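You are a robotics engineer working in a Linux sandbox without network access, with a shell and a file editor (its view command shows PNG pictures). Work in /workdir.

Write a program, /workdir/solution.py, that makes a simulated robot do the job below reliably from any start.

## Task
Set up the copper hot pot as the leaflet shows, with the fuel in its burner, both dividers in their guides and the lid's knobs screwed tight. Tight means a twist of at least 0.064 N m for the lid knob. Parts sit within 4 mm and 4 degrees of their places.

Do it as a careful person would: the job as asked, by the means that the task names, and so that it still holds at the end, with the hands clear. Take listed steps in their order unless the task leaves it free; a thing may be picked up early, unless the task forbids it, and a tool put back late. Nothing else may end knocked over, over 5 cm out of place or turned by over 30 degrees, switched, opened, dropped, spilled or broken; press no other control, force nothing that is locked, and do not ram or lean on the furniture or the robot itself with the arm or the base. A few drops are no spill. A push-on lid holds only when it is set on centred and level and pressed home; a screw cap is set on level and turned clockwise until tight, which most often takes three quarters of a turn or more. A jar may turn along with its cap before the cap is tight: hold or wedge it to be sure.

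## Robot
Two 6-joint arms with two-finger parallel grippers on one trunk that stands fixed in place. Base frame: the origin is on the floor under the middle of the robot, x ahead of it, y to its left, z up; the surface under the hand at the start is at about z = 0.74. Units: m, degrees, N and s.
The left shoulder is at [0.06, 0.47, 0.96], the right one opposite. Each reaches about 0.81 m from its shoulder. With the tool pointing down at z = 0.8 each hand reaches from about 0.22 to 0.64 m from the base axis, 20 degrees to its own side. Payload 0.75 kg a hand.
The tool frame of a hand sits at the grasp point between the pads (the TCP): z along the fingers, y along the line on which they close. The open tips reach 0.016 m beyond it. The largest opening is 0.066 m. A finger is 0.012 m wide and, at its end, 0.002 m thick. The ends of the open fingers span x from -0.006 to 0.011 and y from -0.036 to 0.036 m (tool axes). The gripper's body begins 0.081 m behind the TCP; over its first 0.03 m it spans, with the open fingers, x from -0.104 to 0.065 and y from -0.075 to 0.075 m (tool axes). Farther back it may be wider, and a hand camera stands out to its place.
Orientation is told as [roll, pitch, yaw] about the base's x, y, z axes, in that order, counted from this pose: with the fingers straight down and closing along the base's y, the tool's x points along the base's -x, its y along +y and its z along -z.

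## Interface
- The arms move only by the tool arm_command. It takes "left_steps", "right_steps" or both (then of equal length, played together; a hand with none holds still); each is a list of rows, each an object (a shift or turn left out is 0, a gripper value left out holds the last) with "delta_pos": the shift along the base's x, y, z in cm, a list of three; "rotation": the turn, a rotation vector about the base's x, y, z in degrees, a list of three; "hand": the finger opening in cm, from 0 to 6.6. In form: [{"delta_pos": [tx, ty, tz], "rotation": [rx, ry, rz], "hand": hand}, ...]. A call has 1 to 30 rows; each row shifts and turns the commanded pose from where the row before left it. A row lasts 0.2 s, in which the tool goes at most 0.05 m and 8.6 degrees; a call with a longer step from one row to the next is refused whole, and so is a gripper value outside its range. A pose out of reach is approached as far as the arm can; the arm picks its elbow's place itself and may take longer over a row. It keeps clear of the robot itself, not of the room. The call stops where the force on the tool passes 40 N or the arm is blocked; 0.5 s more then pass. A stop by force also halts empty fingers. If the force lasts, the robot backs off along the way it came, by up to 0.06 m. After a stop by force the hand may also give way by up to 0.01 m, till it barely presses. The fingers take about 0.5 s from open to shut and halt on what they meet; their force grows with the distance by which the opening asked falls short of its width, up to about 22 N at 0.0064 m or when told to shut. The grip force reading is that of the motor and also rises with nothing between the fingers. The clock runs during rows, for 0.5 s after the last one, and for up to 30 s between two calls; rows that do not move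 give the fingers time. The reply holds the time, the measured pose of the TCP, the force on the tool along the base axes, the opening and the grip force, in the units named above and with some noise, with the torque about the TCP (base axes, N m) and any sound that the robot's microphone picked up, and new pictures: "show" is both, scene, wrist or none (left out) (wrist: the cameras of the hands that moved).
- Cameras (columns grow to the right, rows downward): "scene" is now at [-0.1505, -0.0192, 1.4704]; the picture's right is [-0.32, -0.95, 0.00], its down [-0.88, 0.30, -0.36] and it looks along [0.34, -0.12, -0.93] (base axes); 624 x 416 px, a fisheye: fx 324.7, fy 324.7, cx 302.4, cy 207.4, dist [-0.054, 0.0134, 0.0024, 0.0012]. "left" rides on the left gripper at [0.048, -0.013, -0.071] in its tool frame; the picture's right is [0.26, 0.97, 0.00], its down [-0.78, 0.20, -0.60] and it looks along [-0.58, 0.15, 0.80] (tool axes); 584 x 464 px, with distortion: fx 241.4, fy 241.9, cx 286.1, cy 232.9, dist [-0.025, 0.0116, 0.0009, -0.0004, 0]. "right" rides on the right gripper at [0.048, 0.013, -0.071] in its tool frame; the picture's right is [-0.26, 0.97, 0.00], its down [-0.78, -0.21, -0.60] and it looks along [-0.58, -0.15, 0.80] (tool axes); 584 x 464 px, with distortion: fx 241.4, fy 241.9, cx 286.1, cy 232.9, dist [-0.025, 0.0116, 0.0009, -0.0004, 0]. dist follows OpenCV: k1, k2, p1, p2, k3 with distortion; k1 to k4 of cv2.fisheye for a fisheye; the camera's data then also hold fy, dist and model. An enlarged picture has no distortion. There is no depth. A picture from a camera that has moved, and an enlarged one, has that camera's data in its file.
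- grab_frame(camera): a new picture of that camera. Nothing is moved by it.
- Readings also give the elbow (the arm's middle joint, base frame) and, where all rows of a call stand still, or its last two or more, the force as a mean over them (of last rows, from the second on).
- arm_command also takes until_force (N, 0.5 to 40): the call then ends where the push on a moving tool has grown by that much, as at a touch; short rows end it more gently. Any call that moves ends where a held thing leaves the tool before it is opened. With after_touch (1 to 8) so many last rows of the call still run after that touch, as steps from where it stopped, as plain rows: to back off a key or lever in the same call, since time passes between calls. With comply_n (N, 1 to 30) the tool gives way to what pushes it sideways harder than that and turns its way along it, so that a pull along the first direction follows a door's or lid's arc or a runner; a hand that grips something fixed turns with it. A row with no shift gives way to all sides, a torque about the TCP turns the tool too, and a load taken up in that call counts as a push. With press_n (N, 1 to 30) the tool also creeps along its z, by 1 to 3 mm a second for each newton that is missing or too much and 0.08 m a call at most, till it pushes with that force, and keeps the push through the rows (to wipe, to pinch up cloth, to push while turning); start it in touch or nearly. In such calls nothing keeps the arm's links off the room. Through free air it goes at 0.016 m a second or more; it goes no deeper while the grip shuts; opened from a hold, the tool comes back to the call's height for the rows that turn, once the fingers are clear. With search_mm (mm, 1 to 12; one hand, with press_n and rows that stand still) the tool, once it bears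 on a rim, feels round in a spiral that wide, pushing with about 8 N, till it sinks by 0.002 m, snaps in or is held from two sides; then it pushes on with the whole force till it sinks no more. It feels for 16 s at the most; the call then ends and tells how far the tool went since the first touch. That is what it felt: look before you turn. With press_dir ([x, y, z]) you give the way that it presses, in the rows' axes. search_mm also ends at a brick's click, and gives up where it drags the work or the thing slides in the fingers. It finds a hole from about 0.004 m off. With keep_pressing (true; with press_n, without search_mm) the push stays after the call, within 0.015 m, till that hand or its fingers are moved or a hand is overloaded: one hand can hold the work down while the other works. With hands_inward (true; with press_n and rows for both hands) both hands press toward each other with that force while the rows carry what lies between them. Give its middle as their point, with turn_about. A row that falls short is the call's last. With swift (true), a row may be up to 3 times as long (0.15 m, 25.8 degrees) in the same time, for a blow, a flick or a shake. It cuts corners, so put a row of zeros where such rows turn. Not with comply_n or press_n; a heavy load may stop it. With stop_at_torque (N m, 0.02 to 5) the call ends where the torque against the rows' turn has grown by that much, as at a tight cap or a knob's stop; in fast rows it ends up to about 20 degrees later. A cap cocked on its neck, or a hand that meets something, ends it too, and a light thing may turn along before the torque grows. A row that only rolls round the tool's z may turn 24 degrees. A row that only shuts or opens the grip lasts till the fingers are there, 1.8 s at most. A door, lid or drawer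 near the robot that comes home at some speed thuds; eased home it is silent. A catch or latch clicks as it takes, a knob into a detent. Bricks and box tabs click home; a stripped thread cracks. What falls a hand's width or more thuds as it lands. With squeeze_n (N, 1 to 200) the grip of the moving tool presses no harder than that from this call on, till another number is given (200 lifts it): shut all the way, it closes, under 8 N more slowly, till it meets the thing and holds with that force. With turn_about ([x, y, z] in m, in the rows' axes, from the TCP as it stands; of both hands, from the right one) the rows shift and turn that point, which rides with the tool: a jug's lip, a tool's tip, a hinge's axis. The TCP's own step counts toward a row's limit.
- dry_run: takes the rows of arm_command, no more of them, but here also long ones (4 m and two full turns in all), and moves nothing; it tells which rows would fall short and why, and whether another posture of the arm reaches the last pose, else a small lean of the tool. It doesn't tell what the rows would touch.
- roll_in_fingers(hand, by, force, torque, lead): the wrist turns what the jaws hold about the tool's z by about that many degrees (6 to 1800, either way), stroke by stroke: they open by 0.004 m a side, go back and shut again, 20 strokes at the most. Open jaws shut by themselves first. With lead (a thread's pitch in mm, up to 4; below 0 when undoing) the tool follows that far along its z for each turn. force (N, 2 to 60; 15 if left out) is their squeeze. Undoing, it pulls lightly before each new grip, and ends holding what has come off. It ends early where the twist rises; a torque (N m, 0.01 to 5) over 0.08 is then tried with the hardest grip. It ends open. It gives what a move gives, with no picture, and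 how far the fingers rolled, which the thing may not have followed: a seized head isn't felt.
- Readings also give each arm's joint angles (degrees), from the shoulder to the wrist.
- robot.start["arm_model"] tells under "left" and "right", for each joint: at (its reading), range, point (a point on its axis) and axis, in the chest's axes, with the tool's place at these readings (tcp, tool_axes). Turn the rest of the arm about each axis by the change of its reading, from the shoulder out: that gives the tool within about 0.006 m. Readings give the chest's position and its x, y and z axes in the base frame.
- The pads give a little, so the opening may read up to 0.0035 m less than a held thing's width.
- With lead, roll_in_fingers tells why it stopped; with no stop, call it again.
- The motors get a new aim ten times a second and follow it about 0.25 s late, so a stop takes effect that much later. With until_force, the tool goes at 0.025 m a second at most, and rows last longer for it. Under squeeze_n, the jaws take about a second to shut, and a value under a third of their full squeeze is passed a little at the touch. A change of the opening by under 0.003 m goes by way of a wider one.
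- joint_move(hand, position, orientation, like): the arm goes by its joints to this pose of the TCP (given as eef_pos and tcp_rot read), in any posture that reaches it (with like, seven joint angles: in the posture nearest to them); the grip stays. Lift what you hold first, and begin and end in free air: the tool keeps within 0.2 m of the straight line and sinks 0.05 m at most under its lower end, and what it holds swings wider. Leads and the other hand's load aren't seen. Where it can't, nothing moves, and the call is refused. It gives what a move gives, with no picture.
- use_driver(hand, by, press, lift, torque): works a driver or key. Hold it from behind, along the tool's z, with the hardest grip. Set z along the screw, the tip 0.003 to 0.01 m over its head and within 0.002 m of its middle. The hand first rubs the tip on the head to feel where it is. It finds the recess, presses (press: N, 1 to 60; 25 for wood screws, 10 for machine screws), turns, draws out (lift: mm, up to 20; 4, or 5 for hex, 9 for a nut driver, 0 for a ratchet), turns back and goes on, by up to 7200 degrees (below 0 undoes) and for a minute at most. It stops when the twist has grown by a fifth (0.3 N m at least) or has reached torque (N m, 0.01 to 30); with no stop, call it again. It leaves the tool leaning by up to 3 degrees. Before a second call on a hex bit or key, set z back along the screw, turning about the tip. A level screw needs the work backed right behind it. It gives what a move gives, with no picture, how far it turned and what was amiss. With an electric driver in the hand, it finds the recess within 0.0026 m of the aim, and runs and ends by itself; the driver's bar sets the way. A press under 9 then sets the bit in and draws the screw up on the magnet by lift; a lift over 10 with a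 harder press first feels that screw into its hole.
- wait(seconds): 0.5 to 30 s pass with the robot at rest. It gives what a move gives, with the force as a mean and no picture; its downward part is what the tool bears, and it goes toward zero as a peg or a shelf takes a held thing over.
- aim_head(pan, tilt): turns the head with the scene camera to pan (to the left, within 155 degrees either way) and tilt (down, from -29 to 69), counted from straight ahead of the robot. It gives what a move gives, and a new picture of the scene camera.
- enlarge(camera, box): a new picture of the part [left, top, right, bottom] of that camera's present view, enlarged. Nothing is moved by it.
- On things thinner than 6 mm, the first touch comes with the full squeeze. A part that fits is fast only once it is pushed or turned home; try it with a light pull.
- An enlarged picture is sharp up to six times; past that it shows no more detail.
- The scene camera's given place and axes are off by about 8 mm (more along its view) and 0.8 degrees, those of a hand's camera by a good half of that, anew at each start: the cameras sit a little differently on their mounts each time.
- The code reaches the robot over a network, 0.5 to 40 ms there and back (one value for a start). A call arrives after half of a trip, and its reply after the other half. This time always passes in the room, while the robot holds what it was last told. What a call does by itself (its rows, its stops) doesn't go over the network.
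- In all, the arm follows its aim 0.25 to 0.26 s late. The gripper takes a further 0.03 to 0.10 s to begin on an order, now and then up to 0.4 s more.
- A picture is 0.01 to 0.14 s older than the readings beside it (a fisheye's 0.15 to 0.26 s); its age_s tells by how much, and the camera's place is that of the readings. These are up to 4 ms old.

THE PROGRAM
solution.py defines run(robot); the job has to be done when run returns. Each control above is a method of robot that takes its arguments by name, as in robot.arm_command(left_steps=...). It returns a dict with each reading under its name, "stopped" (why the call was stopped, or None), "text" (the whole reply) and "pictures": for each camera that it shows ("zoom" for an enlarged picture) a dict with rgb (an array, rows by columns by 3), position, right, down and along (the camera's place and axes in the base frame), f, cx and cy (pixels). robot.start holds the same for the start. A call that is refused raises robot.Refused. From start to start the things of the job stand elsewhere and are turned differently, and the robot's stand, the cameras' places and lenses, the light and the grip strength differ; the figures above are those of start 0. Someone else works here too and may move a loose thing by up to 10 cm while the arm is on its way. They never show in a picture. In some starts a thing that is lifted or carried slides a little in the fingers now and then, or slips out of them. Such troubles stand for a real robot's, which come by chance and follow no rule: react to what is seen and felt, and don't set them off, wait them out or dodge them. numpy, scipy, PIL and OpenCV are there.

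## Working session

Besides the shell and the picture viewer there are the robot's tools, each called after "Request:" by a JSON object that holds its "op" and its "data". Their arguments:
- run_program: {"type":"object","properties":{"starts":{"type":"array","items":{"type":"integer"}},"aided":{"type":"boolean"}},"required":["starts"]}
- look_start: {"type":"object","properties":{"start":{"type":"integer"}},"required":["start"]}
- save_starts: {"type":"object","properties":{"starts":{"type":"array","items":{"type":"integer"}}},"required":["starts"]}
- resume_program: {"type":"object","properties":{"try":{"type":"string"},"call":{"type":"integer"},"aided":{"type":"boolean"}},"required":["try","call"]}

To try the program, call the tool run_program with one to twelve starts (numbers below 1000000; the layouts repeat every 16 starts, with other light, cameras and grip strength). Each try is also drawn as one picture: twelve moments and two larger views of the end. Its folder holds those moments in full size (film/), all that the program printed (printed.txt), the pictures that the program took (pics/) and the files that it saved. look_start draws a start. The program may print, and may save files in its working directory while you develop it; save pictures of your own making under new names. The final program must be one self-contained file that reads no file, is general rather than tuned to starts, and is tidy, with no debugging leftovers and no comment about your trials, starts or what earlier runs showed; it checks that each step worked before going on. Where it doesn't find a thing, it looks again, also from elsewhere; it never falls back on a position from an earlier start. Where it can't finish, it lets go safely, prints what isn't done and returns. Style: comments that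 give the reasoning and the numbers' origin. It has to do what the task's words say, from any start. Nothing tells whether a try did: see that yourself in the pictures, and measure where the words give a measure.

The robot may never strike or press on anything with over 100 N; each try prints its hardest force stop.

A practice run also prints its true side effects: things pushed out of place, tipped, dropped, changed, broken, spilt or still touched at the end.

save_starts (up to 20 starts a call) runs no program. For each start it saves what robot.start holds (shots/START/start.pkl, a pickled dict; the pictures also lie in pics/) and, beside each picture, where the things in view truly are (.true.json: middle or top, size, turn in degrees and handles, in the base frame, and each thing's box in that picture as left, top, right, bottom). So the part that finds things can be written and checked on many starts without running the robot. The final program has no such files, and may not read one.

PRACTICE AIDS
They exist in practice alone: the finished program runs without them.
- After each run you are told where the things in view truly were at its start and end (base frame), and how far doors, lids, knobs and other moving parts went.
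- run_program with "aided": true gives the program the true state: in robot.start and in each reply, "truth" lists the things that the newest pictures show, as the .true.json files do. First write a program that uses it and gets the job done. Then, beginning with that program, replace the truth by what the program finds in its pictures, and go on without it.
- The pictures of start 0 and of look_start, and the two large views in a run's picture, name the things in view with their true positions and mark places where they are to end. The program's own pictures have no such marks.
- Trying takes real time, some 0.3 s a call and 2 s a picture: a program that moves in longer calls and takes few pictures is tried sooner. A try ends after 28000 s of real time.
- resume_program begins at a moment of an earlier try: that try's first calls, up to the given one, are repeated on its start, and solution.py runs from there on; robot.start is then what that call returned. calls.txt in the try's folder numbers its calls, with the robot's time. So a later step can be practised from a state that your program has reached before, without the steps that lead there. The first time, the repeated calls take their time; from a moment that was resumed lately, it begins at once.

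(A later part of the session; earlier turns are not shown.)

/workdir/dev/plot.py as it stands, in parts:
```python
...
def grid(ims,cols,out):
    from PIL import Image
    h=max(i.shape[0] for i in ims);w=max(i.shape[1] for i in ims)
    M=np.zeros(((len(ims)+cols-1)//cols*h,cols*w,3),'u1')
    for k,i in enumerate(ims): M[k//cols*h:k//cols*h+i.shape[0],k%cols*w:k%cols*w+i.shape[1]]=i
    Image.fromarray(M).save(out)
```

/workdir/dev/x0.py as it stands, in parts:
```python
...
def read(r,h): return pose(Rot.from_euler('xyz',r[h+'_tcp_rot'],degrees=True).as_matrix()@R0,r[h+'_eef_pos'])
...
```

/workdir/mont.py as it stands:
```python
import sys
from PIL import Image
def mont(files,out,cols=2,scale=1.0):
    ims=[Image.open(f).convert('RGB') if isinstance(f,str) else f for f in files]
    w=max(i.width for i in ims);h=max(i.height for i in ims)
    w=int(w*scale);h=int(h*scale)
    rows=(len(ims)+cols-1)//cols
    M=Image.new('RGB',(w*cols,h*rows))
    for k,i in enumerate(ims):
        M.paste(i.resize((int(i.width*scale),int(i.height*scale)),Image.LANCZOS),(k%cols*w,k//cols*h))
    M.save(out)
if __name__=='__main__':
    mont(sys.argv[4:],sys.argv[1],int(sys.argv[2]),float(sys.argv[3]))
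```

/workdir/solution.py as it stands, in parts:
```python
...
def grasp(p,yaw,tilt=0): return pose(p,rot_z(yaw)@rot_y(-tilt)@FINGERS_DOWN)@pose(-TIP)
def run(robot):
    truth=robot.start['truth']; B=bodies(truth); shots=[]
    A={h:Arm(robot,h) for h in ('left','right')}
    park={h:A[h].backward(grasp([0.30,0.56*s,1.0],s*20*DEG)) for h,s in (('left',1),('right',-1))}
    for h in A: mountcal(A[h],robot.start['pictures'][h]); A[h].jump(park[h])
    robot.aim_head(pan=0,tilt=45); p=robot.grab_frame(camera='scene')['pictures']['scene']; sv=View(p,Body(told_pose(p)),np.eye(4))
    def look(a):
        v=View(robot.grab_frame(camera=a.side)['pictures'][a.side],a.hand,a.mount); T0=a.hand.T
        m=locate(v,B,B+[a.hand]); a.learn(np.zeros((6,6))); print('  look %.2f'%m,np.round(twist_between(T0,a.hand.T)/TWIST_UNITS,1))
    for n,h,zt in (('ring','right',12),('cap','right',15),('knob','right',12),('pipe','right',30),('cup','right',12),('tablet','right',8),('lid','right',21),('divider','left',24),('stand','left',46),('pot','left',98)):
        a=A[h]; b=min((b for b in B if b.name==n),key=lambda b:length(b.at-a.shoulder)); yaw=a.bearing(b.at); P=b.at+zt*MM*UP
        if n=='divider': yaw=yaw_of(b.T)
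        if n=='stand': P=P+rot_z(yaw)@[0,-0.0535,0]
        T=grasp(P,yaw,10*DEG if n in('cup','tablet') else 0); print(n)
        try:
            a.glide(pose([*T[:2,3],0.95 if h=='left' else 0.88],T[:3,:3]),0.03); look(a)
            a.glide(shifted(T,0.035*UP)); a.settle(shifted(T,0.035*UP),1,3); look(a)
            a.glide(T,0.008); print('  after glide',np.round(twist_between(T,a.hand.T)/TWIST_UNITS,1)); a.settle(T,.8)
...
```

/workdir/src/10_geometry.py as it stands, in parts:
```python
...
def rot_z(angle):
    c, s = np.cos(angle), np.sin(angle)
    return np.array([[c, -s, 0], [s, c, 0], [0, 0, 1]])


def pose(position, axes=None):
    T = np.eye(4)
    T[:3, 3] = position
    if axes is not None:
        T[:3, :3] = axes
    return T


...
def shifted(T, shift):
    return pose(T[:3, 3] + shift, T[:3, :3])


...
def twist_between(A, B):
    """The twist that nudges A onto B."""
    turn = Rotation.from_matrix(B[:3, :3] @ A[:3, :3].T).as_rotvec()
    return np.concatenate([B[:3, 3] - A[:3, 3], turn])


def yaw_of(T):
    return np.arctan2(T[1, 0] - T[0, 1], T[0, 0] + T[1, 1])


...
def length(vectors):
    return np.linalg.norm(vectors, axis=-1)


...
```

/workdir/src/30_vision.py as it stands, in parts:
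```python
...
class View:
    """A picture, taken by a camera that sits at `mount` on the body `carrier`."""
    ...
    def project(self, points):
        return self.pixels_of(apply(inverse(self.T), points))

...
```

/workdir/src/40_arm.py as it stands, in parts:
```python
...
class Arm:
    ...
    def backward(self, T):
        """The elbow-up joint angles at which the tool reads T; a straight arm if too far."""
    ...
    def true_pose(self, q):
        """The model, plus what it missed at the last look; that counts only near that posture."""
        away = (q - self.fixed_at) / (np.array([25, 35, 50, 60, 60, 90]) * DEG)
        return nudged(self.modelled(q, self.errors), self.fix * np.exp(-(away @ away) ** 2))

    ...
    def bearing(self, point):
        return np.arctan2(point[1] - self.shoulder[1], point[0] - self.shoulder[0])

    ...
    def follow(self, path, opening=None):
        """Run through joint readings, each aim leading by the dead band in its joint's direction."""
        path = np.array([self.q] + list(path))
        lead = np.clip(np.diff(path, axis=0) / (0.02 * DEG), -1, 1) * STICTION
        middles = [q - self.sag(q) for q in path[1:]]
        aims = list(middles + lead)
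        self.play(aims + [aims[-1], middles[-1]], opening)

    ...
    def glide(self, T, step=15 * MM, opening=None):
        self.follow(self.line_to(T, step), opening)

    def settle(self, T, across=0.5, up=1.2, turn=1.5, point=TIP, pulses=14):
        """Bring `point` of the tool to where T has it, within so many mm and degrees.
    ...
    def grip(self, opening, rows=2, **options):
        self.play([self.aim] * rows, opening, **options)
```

```bash
cd /workdir && python3 mont.py pics/m.png 5 0.42 runs/004_start0/pics/0{03_scene,04_zoom,05_zoom,06_zoom,07_zoom,08_zoom,09_zoom,10_zoom,11_zoom,12_zoom,13_zoom,14_zoom,15_zoom,16_zoom}.png; python3 - <<'E'
import pickle
t,s=pickle.load(open('/workdir/runs/007_start0/shots.pkl','rb'))
print([(i,x['h'][0],x['name'].split()[-1],len(x['pics'])) for i,x in enumerate(s)])
E
```

```text
[(0, 's', 'all', 14), (1, 'l', 'base', 2), (2, 'l', 'base', 2), (3, 'l', 'base', 2), (4, 'l', 'stand', 2), (5, 'l', 'stand', 2), (6, 'l', 'stand', 2), (7, 'l', 'pot', 2), (8, 'l', 'pot', 2), (9, 'l', 'pot', 2), (10, 'l', 'pot', 2), (11, 'l', 'divider', 2), (12, 'l', 'divider', 2), (13, 'l', 'divider', 2), (14, 'l', 'divider', 2), (15, 'l', 'divider', 2), (16, 'l', 'divider', 2), (17, 'l', 'fingers', 1), (18, 'l', 'fingers', 1), (19, 'l', 'fingers', 1), (20, 'l', 'fingers', 1), (21, 'l', 'fingers', 1), (22, 'l', 'fingers', 1), (23, 'r', 'base', 2), (24, 'r', 'base', 2), (25, 'r', 'cup', 2), (26, 'r', 'cup', 2), (27, 'r', 'cup', 2), (28, 'r', 'tablet', 2), (29, 'r', 'tablet', 2), (30, 'r', 'tablet', 2), (31, 'r', 'ring', 2), (32, 'r', 'ring', 2), (33, 'r', 'ring', 2), (34, 'r', 'lid', 2), (35, 'r', 'lid', 2), (36, 'r', 'lid', 2), (37, 'r', 'pipe', 2), (38, 'r', 'pipe', 2), (39, 'r', 'pipe', 2), (40, 'r', 'cap', 2), (41, 'r', 'cap', 2), (42,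 'r', 'cap', 2), (43, 'r', 'knob', 2), (44, 'r', 'knob', 2), (45, 'r', 'fingers', 1), (46, 'r', 'fingers', 1), (47, 'r', 'fingers', 1), (48, 'r', 'fingers', 1), (49, 'r', 'fingers', 1), (50, 'r', 'fingers', 1)]
```

View /workdir/pics/m.png

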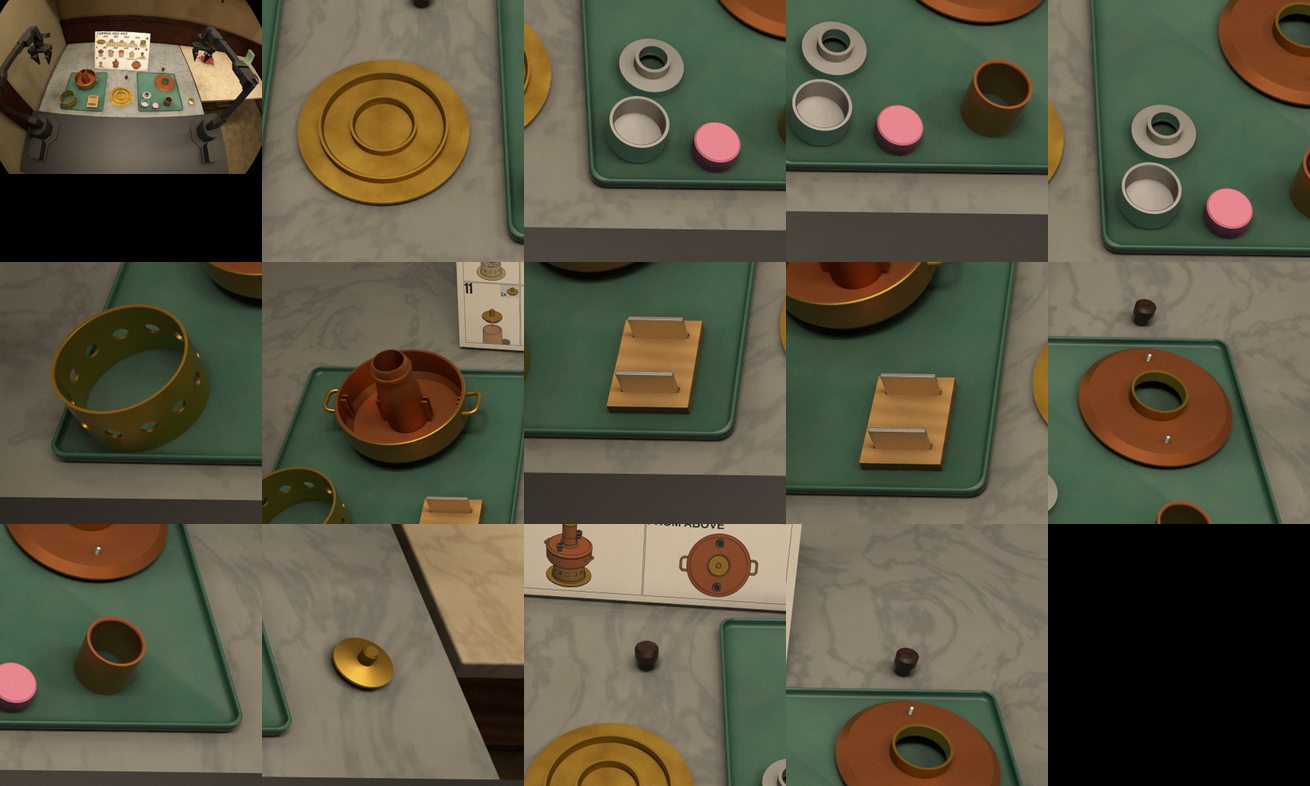

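```bash
cd /workdir && python3 mont.py pics/m.png 3 0.8 runs/003_start0/pics/0{05_zoom,06_zoom,07_zoom,08_zoom,09_zoom,10_zoom}.png; python3 - <<'E'
import pickle,sys
sys.path.insert(0,'/workdir/dev')
from plot import *
t,s=pickle.load(open('/workdir/runs/007_start0/shots.pkl','rb'))
g=lambda im:(255*(im/255)**0.7).astype('u1')
grid([g(s[i]['pics'][1]['rgb']) for i in (7,8,9,10,12,35)],3,'/workdir/pics/m2.png')
E
```

```text
(no output)
```

View /workdir/pics/m.png

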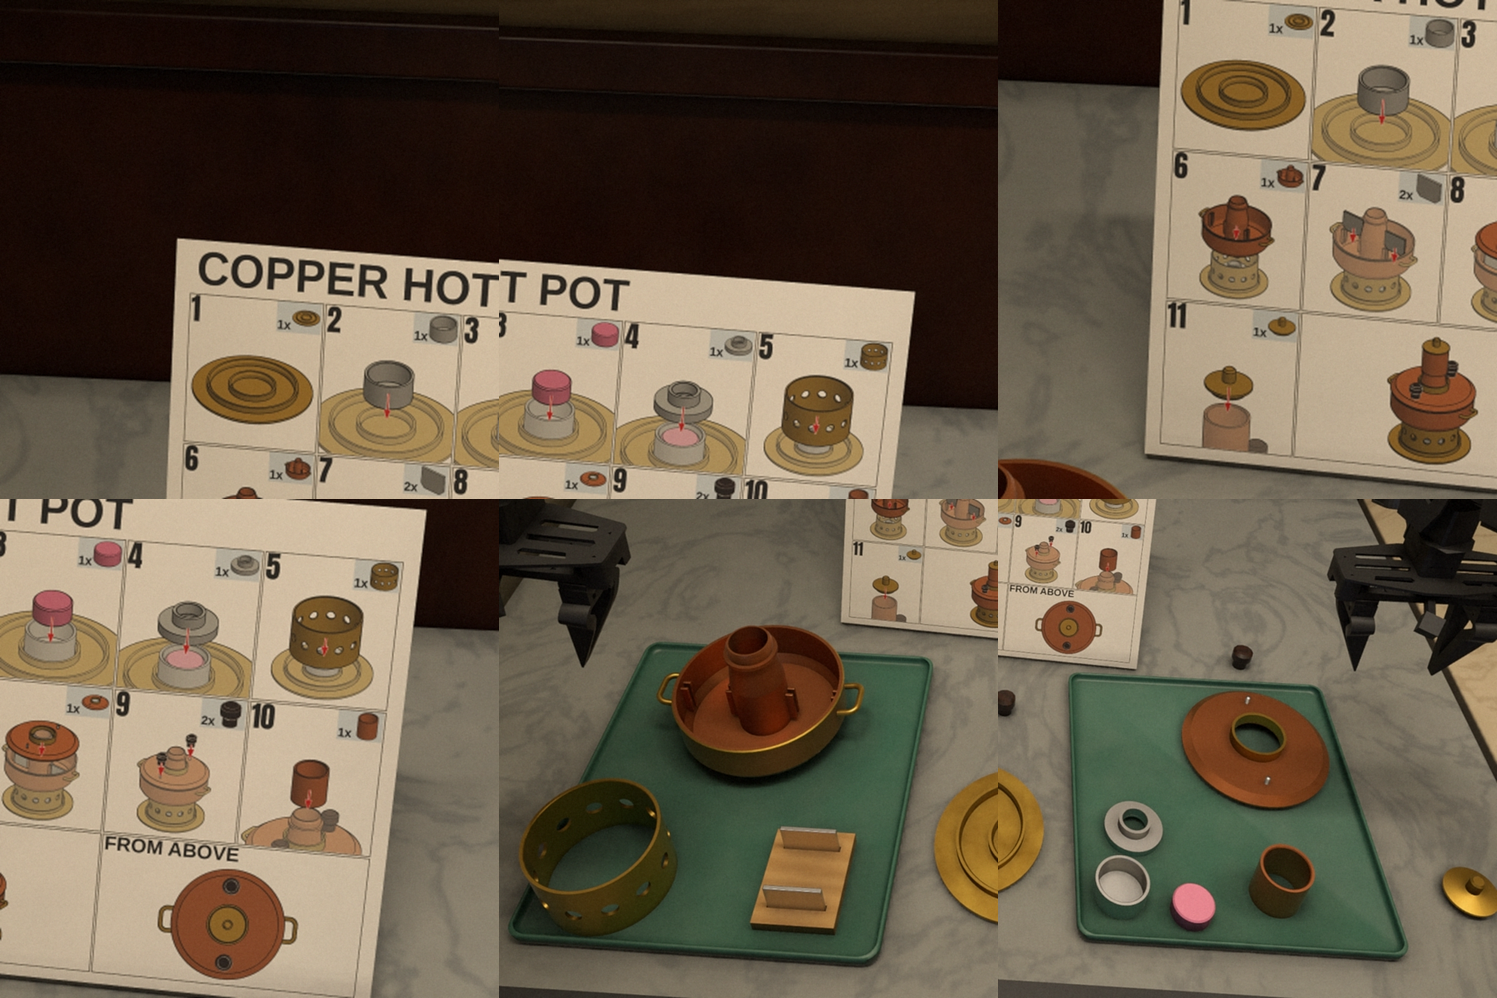

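View /workdir/pics/m2.png

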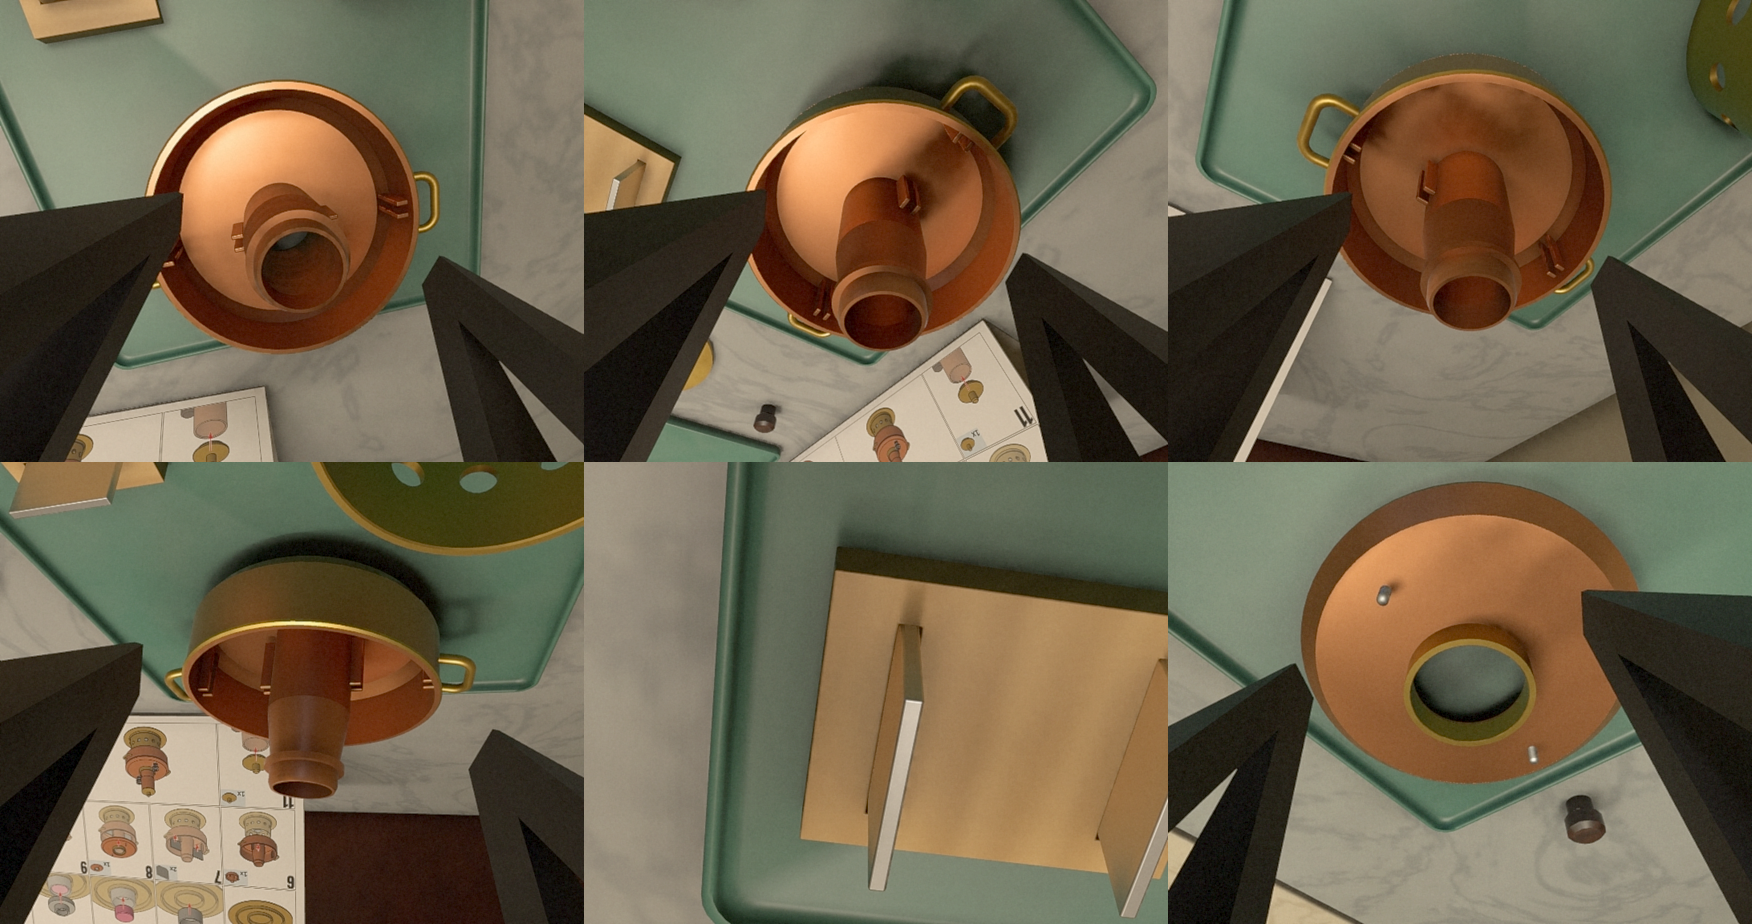

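```bash
cd /workdir && python3 - <<'E'
s=open('solution.py').read()
a=s.index("    for n,h,zt in"); 
s=s[:a]+'''    def jgo(a,q):
        n=int(np.abs(q-a.q).max()/(4*DEG))+1; a.follow([a.q+(q-a.q)*k/n for k in range(1,n+1)])
    viewer=None
    for n,h,zt in (('ring','right',13),('cap','right',16),('knob','right',12),('pipe','right',30),('cup','right',14),('tablet','right',10),('lid','right',21),('divider','left',27),('stand','left',46),('pot','left',98)):
        a=A[h]; b=min((b for b in B if b.name==n),key=lambda b:length(b.at-a.shoulder)); yaw=a.bearing(b.at); P=b.at+zt*MM*UP
        s=1 if h=='right' else -1; o=A['left' if h=='right' else 'right']; d=rot_z(-s*65*DEG)[:,0]; S=o.shoulder*[1,1,0]
        if n=='divider': yaw=yaw_of(b.T)
        if n=='stand': P=P+rot_z(yaw)@[0,-0.0535,0]
        T=grasp(P,yaw,10*DEG if n in('cup','tablet') else 0); print(n)
        a.glide(pose([*T[:2,3],0.95 if h=='left' else 0.88],T[:3,:3]),0.03); look(a)
        a.glide(shifted(T,0.035*UP)); a.settle(shifted(T,0.035*UP),1,3); look(a)
        a.glide(T,0.008); a.settle(T,.8)
        a.grip(0,4); op=a.opening
        a.glide(shifted(T,0.06*UP),0.008); r=robot.grab_frame(camera=h)
        print('  grip',op,a.opening,a.reply[h+'_gripper_force'],np.round(twist_between(shifted(T,0.06*UP),a.hand.T)/TWIST_UNITS,1),[(t['centre'],t['tilt']) for t in r['truth'] if t['name'].endswith(n) and t['foot_top_z'][0]>0.76],b.at)
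        shots.append((n,'hand',a.hand.T,r['pictures'][h],a.mount,a.opening,r['truth']))
        R=0.08 if n in('pot','lid') else 0.055 if n=='stand' else 0.02
        C=S+d*(0.735+R)+UP*0.925; y2=a.bearing(C)
        W=grasp(C+zt*MM*UP+(rot_z(y2)@[0,-0.0535,0] if n=='stand' else 0),y2); up=shifted(T,0.1*UP)
        a.glide(up,0.02); a.glide(W,0.02)
        jgo(o,o.backward(grasp(S+d*0.5+UP*1.0,-s*65*DEG,10*DEG))); q1=o.q.copy(); o.glide(grasp(S+d*0.685+UP*0.865,-s*65*DEG,45*DEG),0.02)
        z=robot.grab_frame(camera=o.side); v=View(z['pictures'][o.side],o.hand,o.mount); u=v.project(C+0.012*UP); w=130 if R>.05 else 75
        shots.append((n,'otherfull',o.hand.T,z['pictures'][o.side],o.mount,a.opening,z['truth']))
        z=robot.enlarge(camera=o.side,box=[int(u[0]-w),max(0,int(u[1]-w*.7)),int(u[0]+w),min(463,int(u[1]+w*.7))]); shots.append((n,'other',o.hand.T,z['pictures']['zoom'],o.mount,a.opening,z['truth']))
        o.glide(o.true_pose(q1),0.03); jgo(o,park[o.side]); a.glide(up,0.02)
        a.glide(shifted(T,0.02*UP),0.02); a.settle(shifted(T,0.018*UP)); a.glide(shifted(T,0.002*UP),0.004); a.grip(WIDE_OPEN if n not in('divider','stand') else 0.03); a.glide(shifted(T,0.1*UP)); a.grip(WIDE_OPEN)
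        if n=='lid': jgo(a,park[h])
        pickle.dump(shots,open('shots.pkl','wb'))
    # drag the base
    a=A['left']; b=[b for b in B if b.name=='base'][0]; yaw=a.bearing(b.at); T=grasp(b.at+0.0065*UP+rot_z(yaw)@[0,-0.029,0],yaw,10*DEG)
    a.glide(shifted(T,0.2*UP),0.03,0.03); a.glide(shifted(T,0.04*UP),0.02); look(a); a.glide(T,0.008); a.settle(T,1.5); a.grip(0,4); print('base grip',a.opening)
    a.glide(shifted(T,[-0.08,0.02,0.001]),0.01); print(a.opening,a.reply['left_contact_force']); a.grip(0.03); a.glide(shifted(a.hand.T,0.1*UP))
'''
s=s.replace("print('  look %.2f'%m,np.round(twist_between(T0,a.hand.T)/TWIST_UNITS,1))","pass")
open('solution.py','w').write(s)
E
```

```text
(no output)
```

Request:
{"op": "run_program", "data": {"starts": [5], "aided": true}}

```text
start 5: the program crashed; ended at 373 s after 226 calls; force stops 0; side effects: none; picture: runs/011_start5/film.png
truly, at the start (base frame, m): hot pot base middle [0.48, 0.106, 0.747], turned -77.0 degrees; burner cup middle [0.318, 0.044, 0.754], turned -22.0 degrees; fuel tablet middle [0.526, -0.1, 0.755], turned 140.0 degrees; flame ring middle [0.386, -0.089, 0.756], turned 88.0 degrees; pot stand middle [0.353, 0.487, 0.778], turned 136.0 degrees; copper pot middle [0.527, 0.391, 0.804], turned -94.0 degrees; broth divider middle [0.321, 0.326, 0.765], turned -94.0 degrees; broth divider middle [0.377, 0.322, 0.765], turned -94.0 degrees; copper lid middle [0.544, -0.245, 0.76], turned -90.0 degrees; chimney pipe middle [0.366, -0.232, 0.77], turned -90.0 degrees; chimney cap middle [0.425, -0.426, 0.754], turned -57.0 degrees; lid knob middle [0.588, -0.133, 0.758], turned -163.0 degrees; lid knob middle [0.431, -0.201, 0.758], turned -63.0 degrees; burner tray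 middle [0.476, -0.19, 0.746], turned -90.0 degrees; pot tray middle [0.455, 0.397, 0.748], turned -94.0 degrees
truly, at the end (base frame, m): hot pot base middle [0.48, 0.106, 0.747], turned -77.0 degrees; burner cup middle [0.318, 0.042, 0.754], turned -22.0 degrees; fuel tablet middle [0.524, -0.1, 0.755], turned 140.0 degrees; flame ring middle [0.385, -0.091, 0.756], turned 89.0 degrees; pot stand middle [0.353, 0.487, 0.778], turned 136.0 degrees; copper pot middle [0.527, 0.391, 0.804], turned -94.0 degrees; broth divider middle [0.321, 0.326, 0.765], turned -94.0 degrees; broth divider middle [0.377, 0.322, 0.765], turned -94.0 degrees; copper lid middle [0.529, -0.234, 0.76], turned -141.0 degrees; chimney pipe middle [0.365, -0.232, 0.77], turned -94.0 degrees; chimney cap middle [0.422, -0.426, 0.754], turned -56.0 degrees; lid knob middle [0.588, -0.133, 0.758], turned -163.0 degrees; lid knob middle [0.431, -0.202, 0.758], turned -64.0 degrees; burner tray middle [0.476, -0.19, 0.746], turned -90.0 degrees; pot tray middle [0.455, 0.397, 0.748], turned -94.0 degrees; hot pot leaflet middle [0.779, 0.052, 0.873], turned -96.0 degrees
mount 0.8773040215424541
mount 0.9385613818903866
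ring
  grip 0.0317 0.0317 30.0 [-0.6 -2.  -1.7 -0.1  0.   0.1] [([0.385, -0.093, 0.812], 0)] [ 0.386 -0.089  0.745]
cap
  grip 0.0125 0.0125 29.6 [-3.2 -0.2 -0.8  0.1  0.2  0.1] [([0.421, -0.426, 0.813], 1)] [ 0.425 -0.426  0.74 ]
knob
  grip 0.0234 0.0234 29.8 [-2.2  0.1 -0.2 -0.1  0.   0.1] [([0.428, -0.201, 0.818], 0)] [ 0.431 -0.201  0.745]
pipe
  grip 0.0489 0.0489 30.1 [-2.8 -0.5 -1.5 -0.2  0.  -0.1] [([0.362, -0.231, 0.828], 0)] [ 0.366 -0.232  0.745]
cup
  grip 0.0507 0.0507 30.0 [-1.1 -0.2 -1.8 -0.3  0.1  0.3] [([0.316, 0.043, 0.811], 0)] [0.318 0.044 0.74 ]
tablet
  grip 0.0382 0.0382 29.8 [-2.8  1.7 -2.5 -0.3  0.1  0.3] [([0.522, -0.098, 0.811], 0)] [ 0.526 -0.1    0.745]
lid
  grip 0.0595 0.0595 29.9 [-4.  -0.1 -7.5 -0.4  0.7  0.2] [([0.538, -0.245, 0.811], 1)] [ 0.544 -0.245  0.745]
Traceback (most recent call last):
  File "solution.py", line 47, in run
    o.glide(o.true_pose(q1),0.03); jgo(o,park[o.side]); a.glide(up,0.02)
                                                        ~~~~~~~^^^^^^^^^
  File "/workdir/src/40_arm.py", line 204, in glide
    self.follow(self.line_to(T, step), opening)
    ~~~~~~~~~~~^^^^^^^^^^^^^^^^^^^^^^^^^^^^^^^^
  File "/workdir/src/40_arm.py", line 191, in follow
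    self.play(aims + [aims[-1], middles[-1]], opening)
    ~~~~~~~~~^^^^^^^^^^^^^^^^^^^^^^^^^^^^^^^^^^^^^^^^^
  File "/workdir/src/40_arm.py", line 183, in play
    raise Trouble(f"the {self.side} arm was stopped: {self.reply['stopped']}")
lib.Trouble: the right arm was stopped: stopped in row 11 (right hand): the held thing left the tool; the commanded pose is now the measured one
```

```bash
cd /workdir && tail -12 runs/011_start5/calls.txt | cut -c1-200; python3 - <<'E'
import pickle,sys
sys.path.insert(0,'/workdir/dev')
from plot import *
S=pickle.load(open('/workdir/runs/011_start5/shots.pkl','rb'))
g=lambda im:(255*(im/255)**0.55).astype('u1')
import glob
from PIL import Image
z=sorted(glob.glob('/workdir/runs/011_start5/pics/*zoom.png'))
grid([g(np.array(Image.open(f).convert('RGB'))) for f in z],3,'/workdir/pics/m2.png')
E
```

```text
215 347.4 s arm_command
216 349.9 s arm_command
217 350.0 s grab_frame
218 351.5 s arm_command
219 354.2 s arm_command
220 359.6 s arm_command
221 362.9 s arm_command
222 362.9 s grab_frame
223 363.0 s enlarge
224 365.5 s arm_command
225 370.8 s arm_command
226 373.5 s arm_command
```

View /workdir/pics/m2.png

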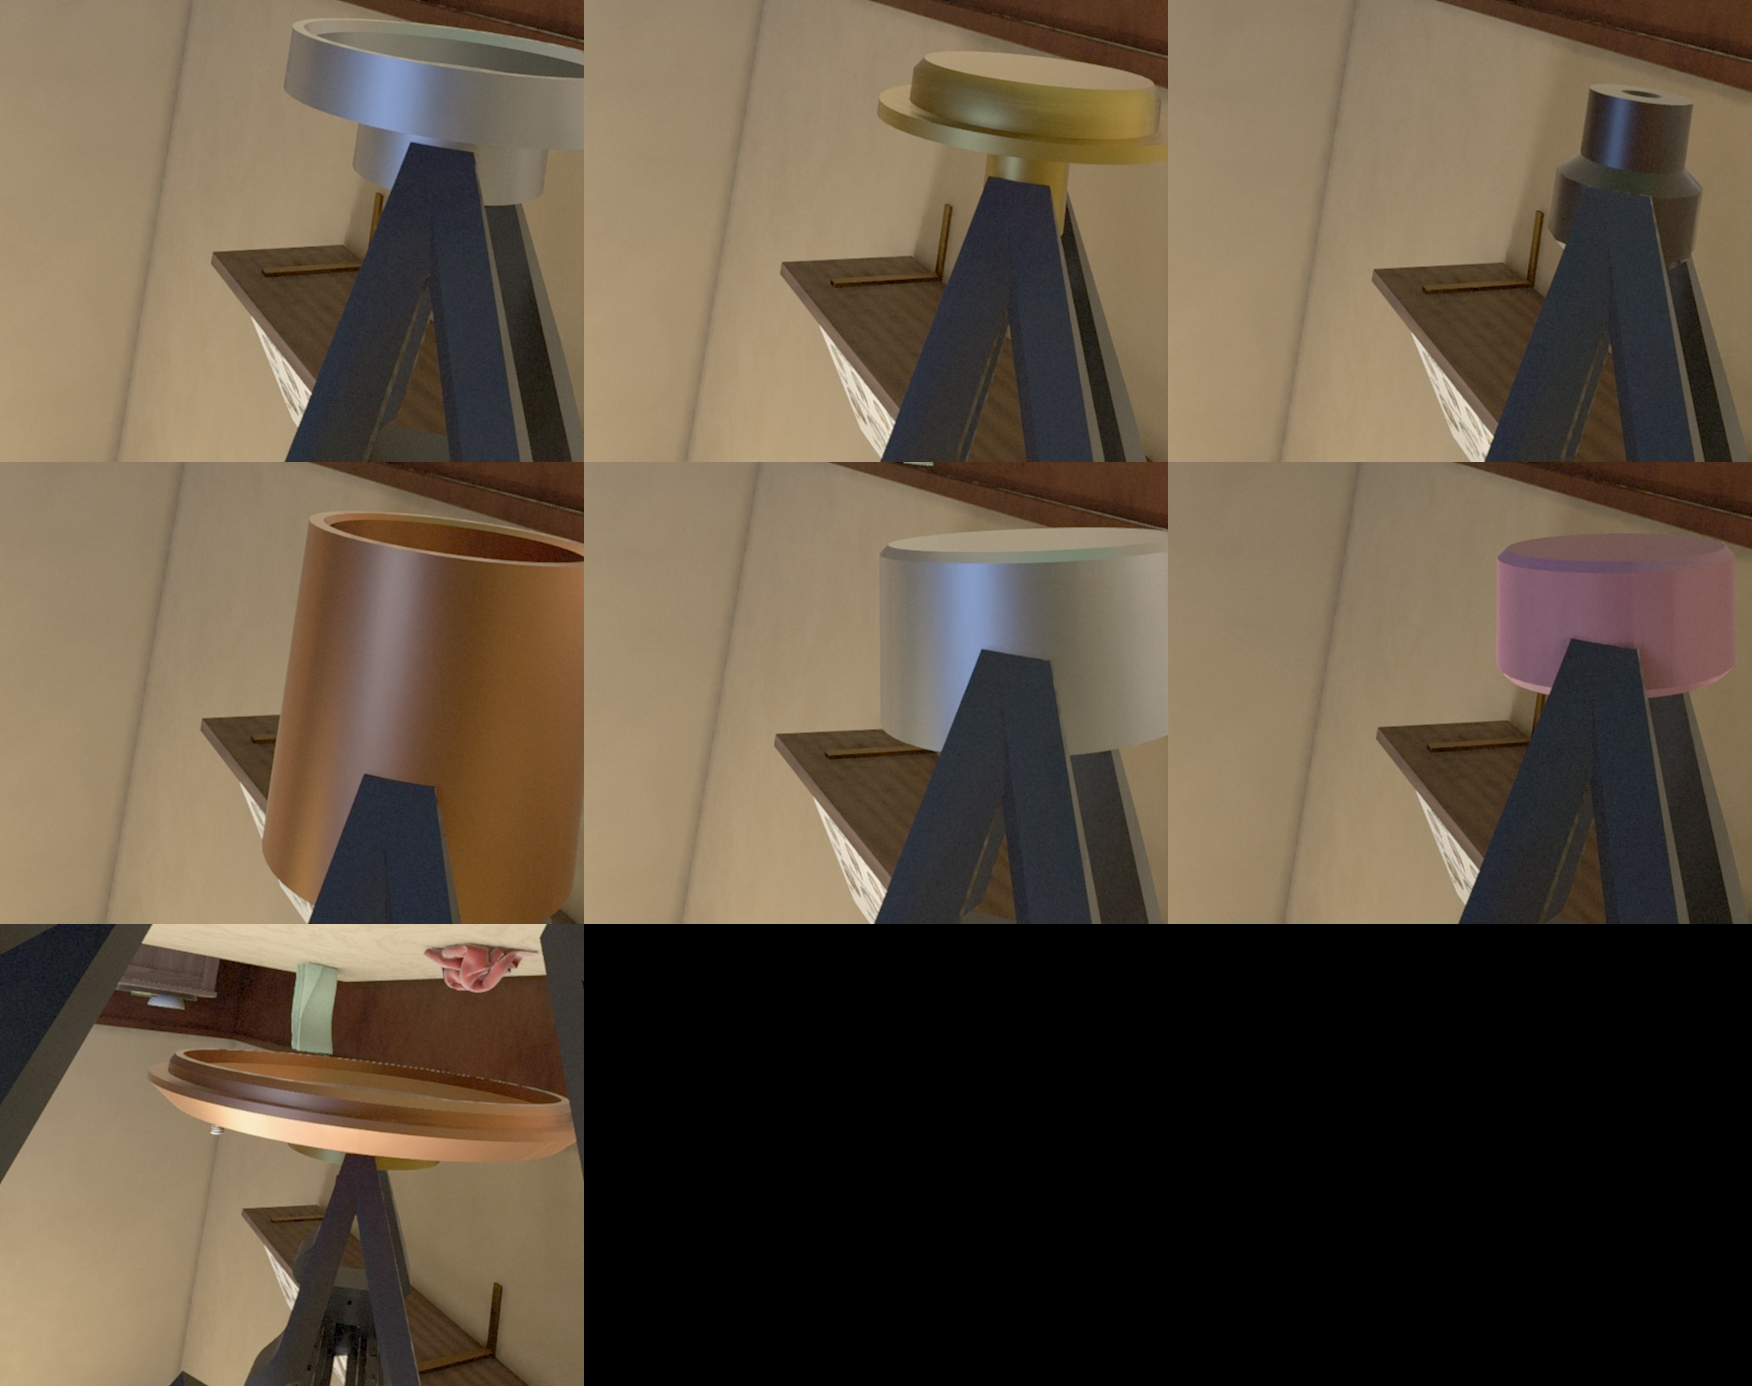

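```bash
cd /workdir && cp solution.py dev/exp011.py
cat > solution.py <<'E'
import numpy as np
def run(robot):
    for k in range(9):
        r=robot.wait(seconds=0.5 if k==0 else 4); g=robot.grab_frame(camera='right')
        print(r['t'],r['right_eef_pos'],r['right_opening'],r['right_contact_force'],[(t['centre'],t['tilt'],t['yaw']) for t in g['truth'] if t['name']=='copper lid'])
    print(r['text'])
E
```

```text
(no output)
```

Request:
{"op": "resume_program", "data": {"try": "011_start5", "call": 217, "aided": true}}

```text
start 5: the program ran to its end; ended at 387 s after 18 calls; force stops 0; side effects: hp lid is still touched; picture: runs/012_start5/film.png
truly, at the start (base frame, m): hot pot base middle [0.48, 0.106, 0.747], turned -77.0 degrees; burner cup middle [0.318, 0.044, 0.754], turned -22.0 degrees; fuel tablet middle [0.526, -0.1, 0.755], turned 140.0 degrees; flame ring middle [0.386, -0.089, 0.756], turned 88.0 degrees; pot stand middle [0.353, 0.487, 0.778], turned 136.0 degrees; copper pot middle [0.527, 0.391, 0.804], turned -94.0 degrees; broth divider middle [0.321, 0.326, 0.765], turned -94.0 degrees; broth divider middle [0.377, 0.322, 0.765], turned -94.0 degrees; copper lid middle [0.544, -0.245, 0.76], turned -90.0 degrees; chimney pipe middle [0.366, -0.232, 0.77], turned -90.0 degrees; chimney cap middle [0.425, -0.426, 0.754], turned -57.0 degrees; lid knob middle [0.588, -0.133, 0.758], turned -163.0 degrees; lid knob middle [0.431, -0.201, 0.758], turned -63.0 degrees; burner tray middle [0.476, -0.19, 0.746], turned -90.0 degrees; pot tray middle [0.455, 0.397, 0.748], turned -94.0 degrees
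truly, at the end (base frame, m): hot pot base middle [0.48, 0.106, 0.747], turned -77.0 degrees; burner cup middle [0.318, 0.042, 0.754], turned -22.0 degrees; fuel tablet middle [0.524, -0.1, 0.755], turned 140.0 degrees; flame ring middle [0.385, -0.091, 0.756], turned 89.0 degrees; pot stand middle [0.353, 0.487, 0.778], turned 136.0 degrees; copper pot middle [0.527, 0.391, 0.804], turned -94.0 degrees; broth divider middle [0.321, 0.326, 0.765], turned -94.0 degrees; broth divider middle [0.377, 0.322, 0.765], turned -94.0 degrees; copper lid middle [0.538, -0.244, 0.814], turned -89.0 degrees; chimney pipe middle [0.365, -0.232, 0.77], turned -94.0 degrees; chimney cap middle [0.422, -0.426, 0.754], turned -56.0 degrees; lid knob middle [0.431, -0.202, 0.758], turned -64.0 degrees; burner tray middle [0.476, -0.19, 0.746], turned -90.0 degrees; pot tray middle [0.455, 0.397, 0.748], turned -94.0 degrees; hot pot leaflet middle [0.779, 0.052, 0.873], turned -96.0 degrees
351.0 [0.5426, -0.2407, 0.8385] 0.0595 [10.5, 5.2, -2.4] [([0.538, -0.245, 0.811], 1, -89.0)]
355.5 [0.5424, -0.2406, 0.8388] 0.0595 [7.8, 4.3, -3.8] [([0.538, -0.245, 0.812], 1, -89.0)]
360.1 [0.5423, -0.2402, 0.839] 0.0595 [6.0, 2.7, -3.5] [([0.538, -0.245, 0.812], 1, -89.0)]
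364.6 [0.5424, -0.2401, 0.8394] 0.0595 [3.9, 1.9, -4.5] [([0.538, -0.245, 0.812], 1, -89.0)]
369.2 [0.5426, -0.2399, 0.8402] 0.0595 [2.7, 0.3, -3.5] [([0.538, -0.244, 0.813], 0, -89.0)]
373.7 [0.5427, -0.2398, 0.8407] 0.0595 [2.4, 0.9, -3.8] [([0.538, -0.244, 0.813], 0, -89.0)]
378.2 [0.5427, -0.2395, 0.8409] 0.0595 [2.5, 1.0, -3.2] [([0.538, -0.244, 0.814], 0, -89.0)]
382.8 [0.5427, -0.2395, 0.8412] 0.0595 [2.7, 1.0, -2.6] [([0.538, -0.244, 0.814], 0, -89.0)]
387.3 [0.543, -0.2395, 0.8417] 0.0595 [2.8, 1.2, -3.2] [([0.538, -0.244, 0.814], 0, -89.0)]
t: 387.3
left_eef_pos: [0.3017, 0.5613, 1.0159]
left_tcp_rot: [0.0, -0.5, 20.1]
left_contact_force: [0.7, 0.2, -0.2]
left_mean force: [-0.35, 0.02, -0.04]
left_torque: [0.03, 0.02, 0.01]
left_opening: 0.066
left_gripper_force: 0.1
left_joint angles: [-20.7, -18.6, 0.0, 117.8, 0.0, 80.4, -0.6]
left_elbow: [0.0229, 0.4559, 1.2629]
right_eef_pos: [0.543, -0.2395, 0.8417]
right_tcp_rot: [-6.7, -1.3, 27.8]
right_contact_force: [2.8, 1.2, -3.2]
right_mean force: [2.24, 1.07, -3.1]
right_torque: [-0.04, -0.02, 0.05]
right_opening: 0.0595
right_gripper_force: 30.0
right_joint angles: [28.0, 42.8, 0.0, 66.7, -7.1, 69.5, 2.7]
right_elbow: [0.279, -0.354, 1.1401]
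chest position: [-0.0002, 0.0002, 0.96]
chest axes: [[1.0, 0.0, 0.0], [0.0, 1.0, 0.0], [0.0, 0.0, 1.0]]
head pan, tilt: [0.1, 45.0]
```

```bash
cd /workdir && python3 - <<'E'
s=open('dev/exp011.py').read()
s=s.replace("('ring','right',13),('cap','right',16),('knob','right',12),('pipe','right',30),('cup','right',14),('tablet','right',10),('lid','right',21),","")
s=s.replace("v=View(z['pictures'][o.side],o.hand,o.mount); u=v.project(C+0.012*UP); w=130 if R>.05 else 75","v=View(z['pictures'][o.side],o.hand,o.mount); u=v.project(C+0.012*UP); w=160 if R>.05 else 90")
open('solution.py','w').write(s)
E
```

```text
(no output)
```

Request:
{"op": "run_program", "data": {"starts": [5], "aided": true}}

```text
start 5: the program crashed; ended at 179 s after 100 calls; force stops 1, the hardest at 40 N; side effects: hp dish is still touched; picture: runs/013_start5/film.png
truly, at the start (base frame, m): hot pot base middle [0.48, 0.106, 0.747], turned -77.0 degrees; burner cup middle [0.318, 0.044, 0.754], turned -22.0 degrees; fuel tablet middle [0.526, -0.1, 0.755], turned 140.0 degrees; flame ring middle [0.386, -0.089, 0.756], turned 88.0 degrees; pot stand middle [0.353, 0.487, 0.778], turned 136.0 degrees; copper pot middle [0.527, 0.391, 0.804], turned -94.0 degrees; broth divider middle [0.321, 0.326, 0.765], turned -94.0 degrees; broth divider middle [0.377, 0.322, 0.765], turned -94.0 degrees; copper lid middle [0.544, -0.245, 0.76], turned -90.0 degrees; chimney pipe middle [0.366, -0.232, 0.77], turned -90.0 degrees; chimney cap middle [0.425, -0.426, 0.754], turned -57.0 degrees; lid knob middle [0.588, -0.133, 0.758], turned -163.0 degrees; lid knob middle [0.431, -0.201, 0.758], turned -63.0 degrees; burner tray middle [0.476, -0.19, 0.746], turned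 -90.0 degrees; pot tray middle [0.455, 0.397, 0.748], turned -94.0 degrees
truly, at the end (base frame, m): hot pot base middle [0.481, 0.105, 0.747], turned -77.0 degrees; burner cup middle [0.318, 0.044, 0.754], turned -22.0 degrees; fuel tablet middle [0.526, -0.1, 0.755], turned 140.0 degrees; flame ring middle [0.386, -0.089, 0.756], turned 88.0 degrees; pot stand middle [0.353, 0.489, 0.778], turned 133.0 degrees; copper pot middle [0.527, 0.391, 0.804], turned -92.0 degrees; broth divider middle [0.322, 0.326, 0.765], turned -94.0 degrees; broth divider middle [0.377, 0.322, 0.765], turned -94.0 degrees; copper lid middle [0.544, -0.245, 0.76], turned -90.0 degrees; chimney pipe middle [0.366, -0.232, 0.77], turned -90.0 degrees; chimney cap middle [0.425, -0.426, 0.754], turned -57.0 degrees; lid knob middle [0.431, -0.201, 0.758], turned -63.0 degrees; burner tray middle [0.476, -0.19, 0.746], turned -90.0 degrees; hot pot leaflet middle [0.779, 0.052, 0.873], turned -96.0 degrees; pot tray middle [0.455, 0.397, 0.748], turned -94.0 degrees
mount 0.8773040215424541
mount 0.9385613818903866
divider
  grip 0.0029 0.0029 29.9 [-1.8  1.2  0.7  0.  -0.2  0.1] [([0.319, 0.328, 0.821], 1)] [0.321 0.326 0.745]
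stand
  grip 0.0026 0.0026 30.3 [-3.9  0.2 -0.9  0.1  0.3  0.3] [([0.349, 0.49, 0.836], 1)] [0.353 0.487 0.745]
pot
  grip 0.0486 0.0486 30.0 [-3.4  0.2 -9.   0.2  1.1  0.2] [([0.522, 0.392, 0.855], 0)] [0.527 0.391 0.745]
Traceback (most recent call last):
  File "solution.py", line 53, in run
    a.glide(shifted(T,0.2*UP),0.03,0.03); a.glide(shifted(T,0.04*UP),0.02); look(a); a.glide(T,0.008); a.settle(T,1.5); a.grip(0,4); print('base grip',a.opening)
                                                                                     ~~~~~~~^^^^^^^^^
  File "/workdir/src/40_arm.py", line 204, in glide
    self.follow(self.line_to(T, step), opening)
    ~~~~~~~~~~~^^^^^^^^^^^^^^^^^^^^^^^^^^^^^^^^
  File "/workdir/src/40_arm.py", line 191, in follow
    self.play(aims + [aims[-1], middles[-1]], opening)
    ~~~~~~~~~^^^^^^^^^^^^^^^^^^^^^^^^^^^^^^^^^^^^^^^^^
  File "/workdir/src/40_arm.py", line 183, in play
    raise Trouble(f"the {self.side} arm was stopped: {self.reply['stopped']}")
lib.Trouble: the left arm was stopped: stopped in row 11 (left hand): the force on the tool passed its limit at 40 N (the readings are from after the stop); the commanded pose is now the measured one
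```

```bash
cd /workdir && python3 - <<'E'
import pickle,sys
sys.path.insert(0,'/workdir/dev')
from plot import *
S=pickle.load(open('/workdir/runs/013_start5/shots.pkl','rb'))
g=lambda im:(255*(im/255)**0.55).astype('u1')
import glob
from PIL import Image
z=sorted(glob.glob('/workdir/runs/013_start5/pics/*zoom.png'))
l=sorted(glob.glob('/workdir/runs/013_start5/pics/*left.png'))
grid([g(np.array(Image.open(f).convert('RGB'))) for f in z]+[g(s[3]['rgb']) for s in S if s[1]=='hand'],3,'/workdir/pics/m2.png')
E
tail -5 runs/013_start5/calls.txt
```

```text
96 169.6 s arm_command
97 172.8 s arm_command
98 175.3 s arm_command
99 175.3 s grab_frame
100 179.3 s arm_command
```

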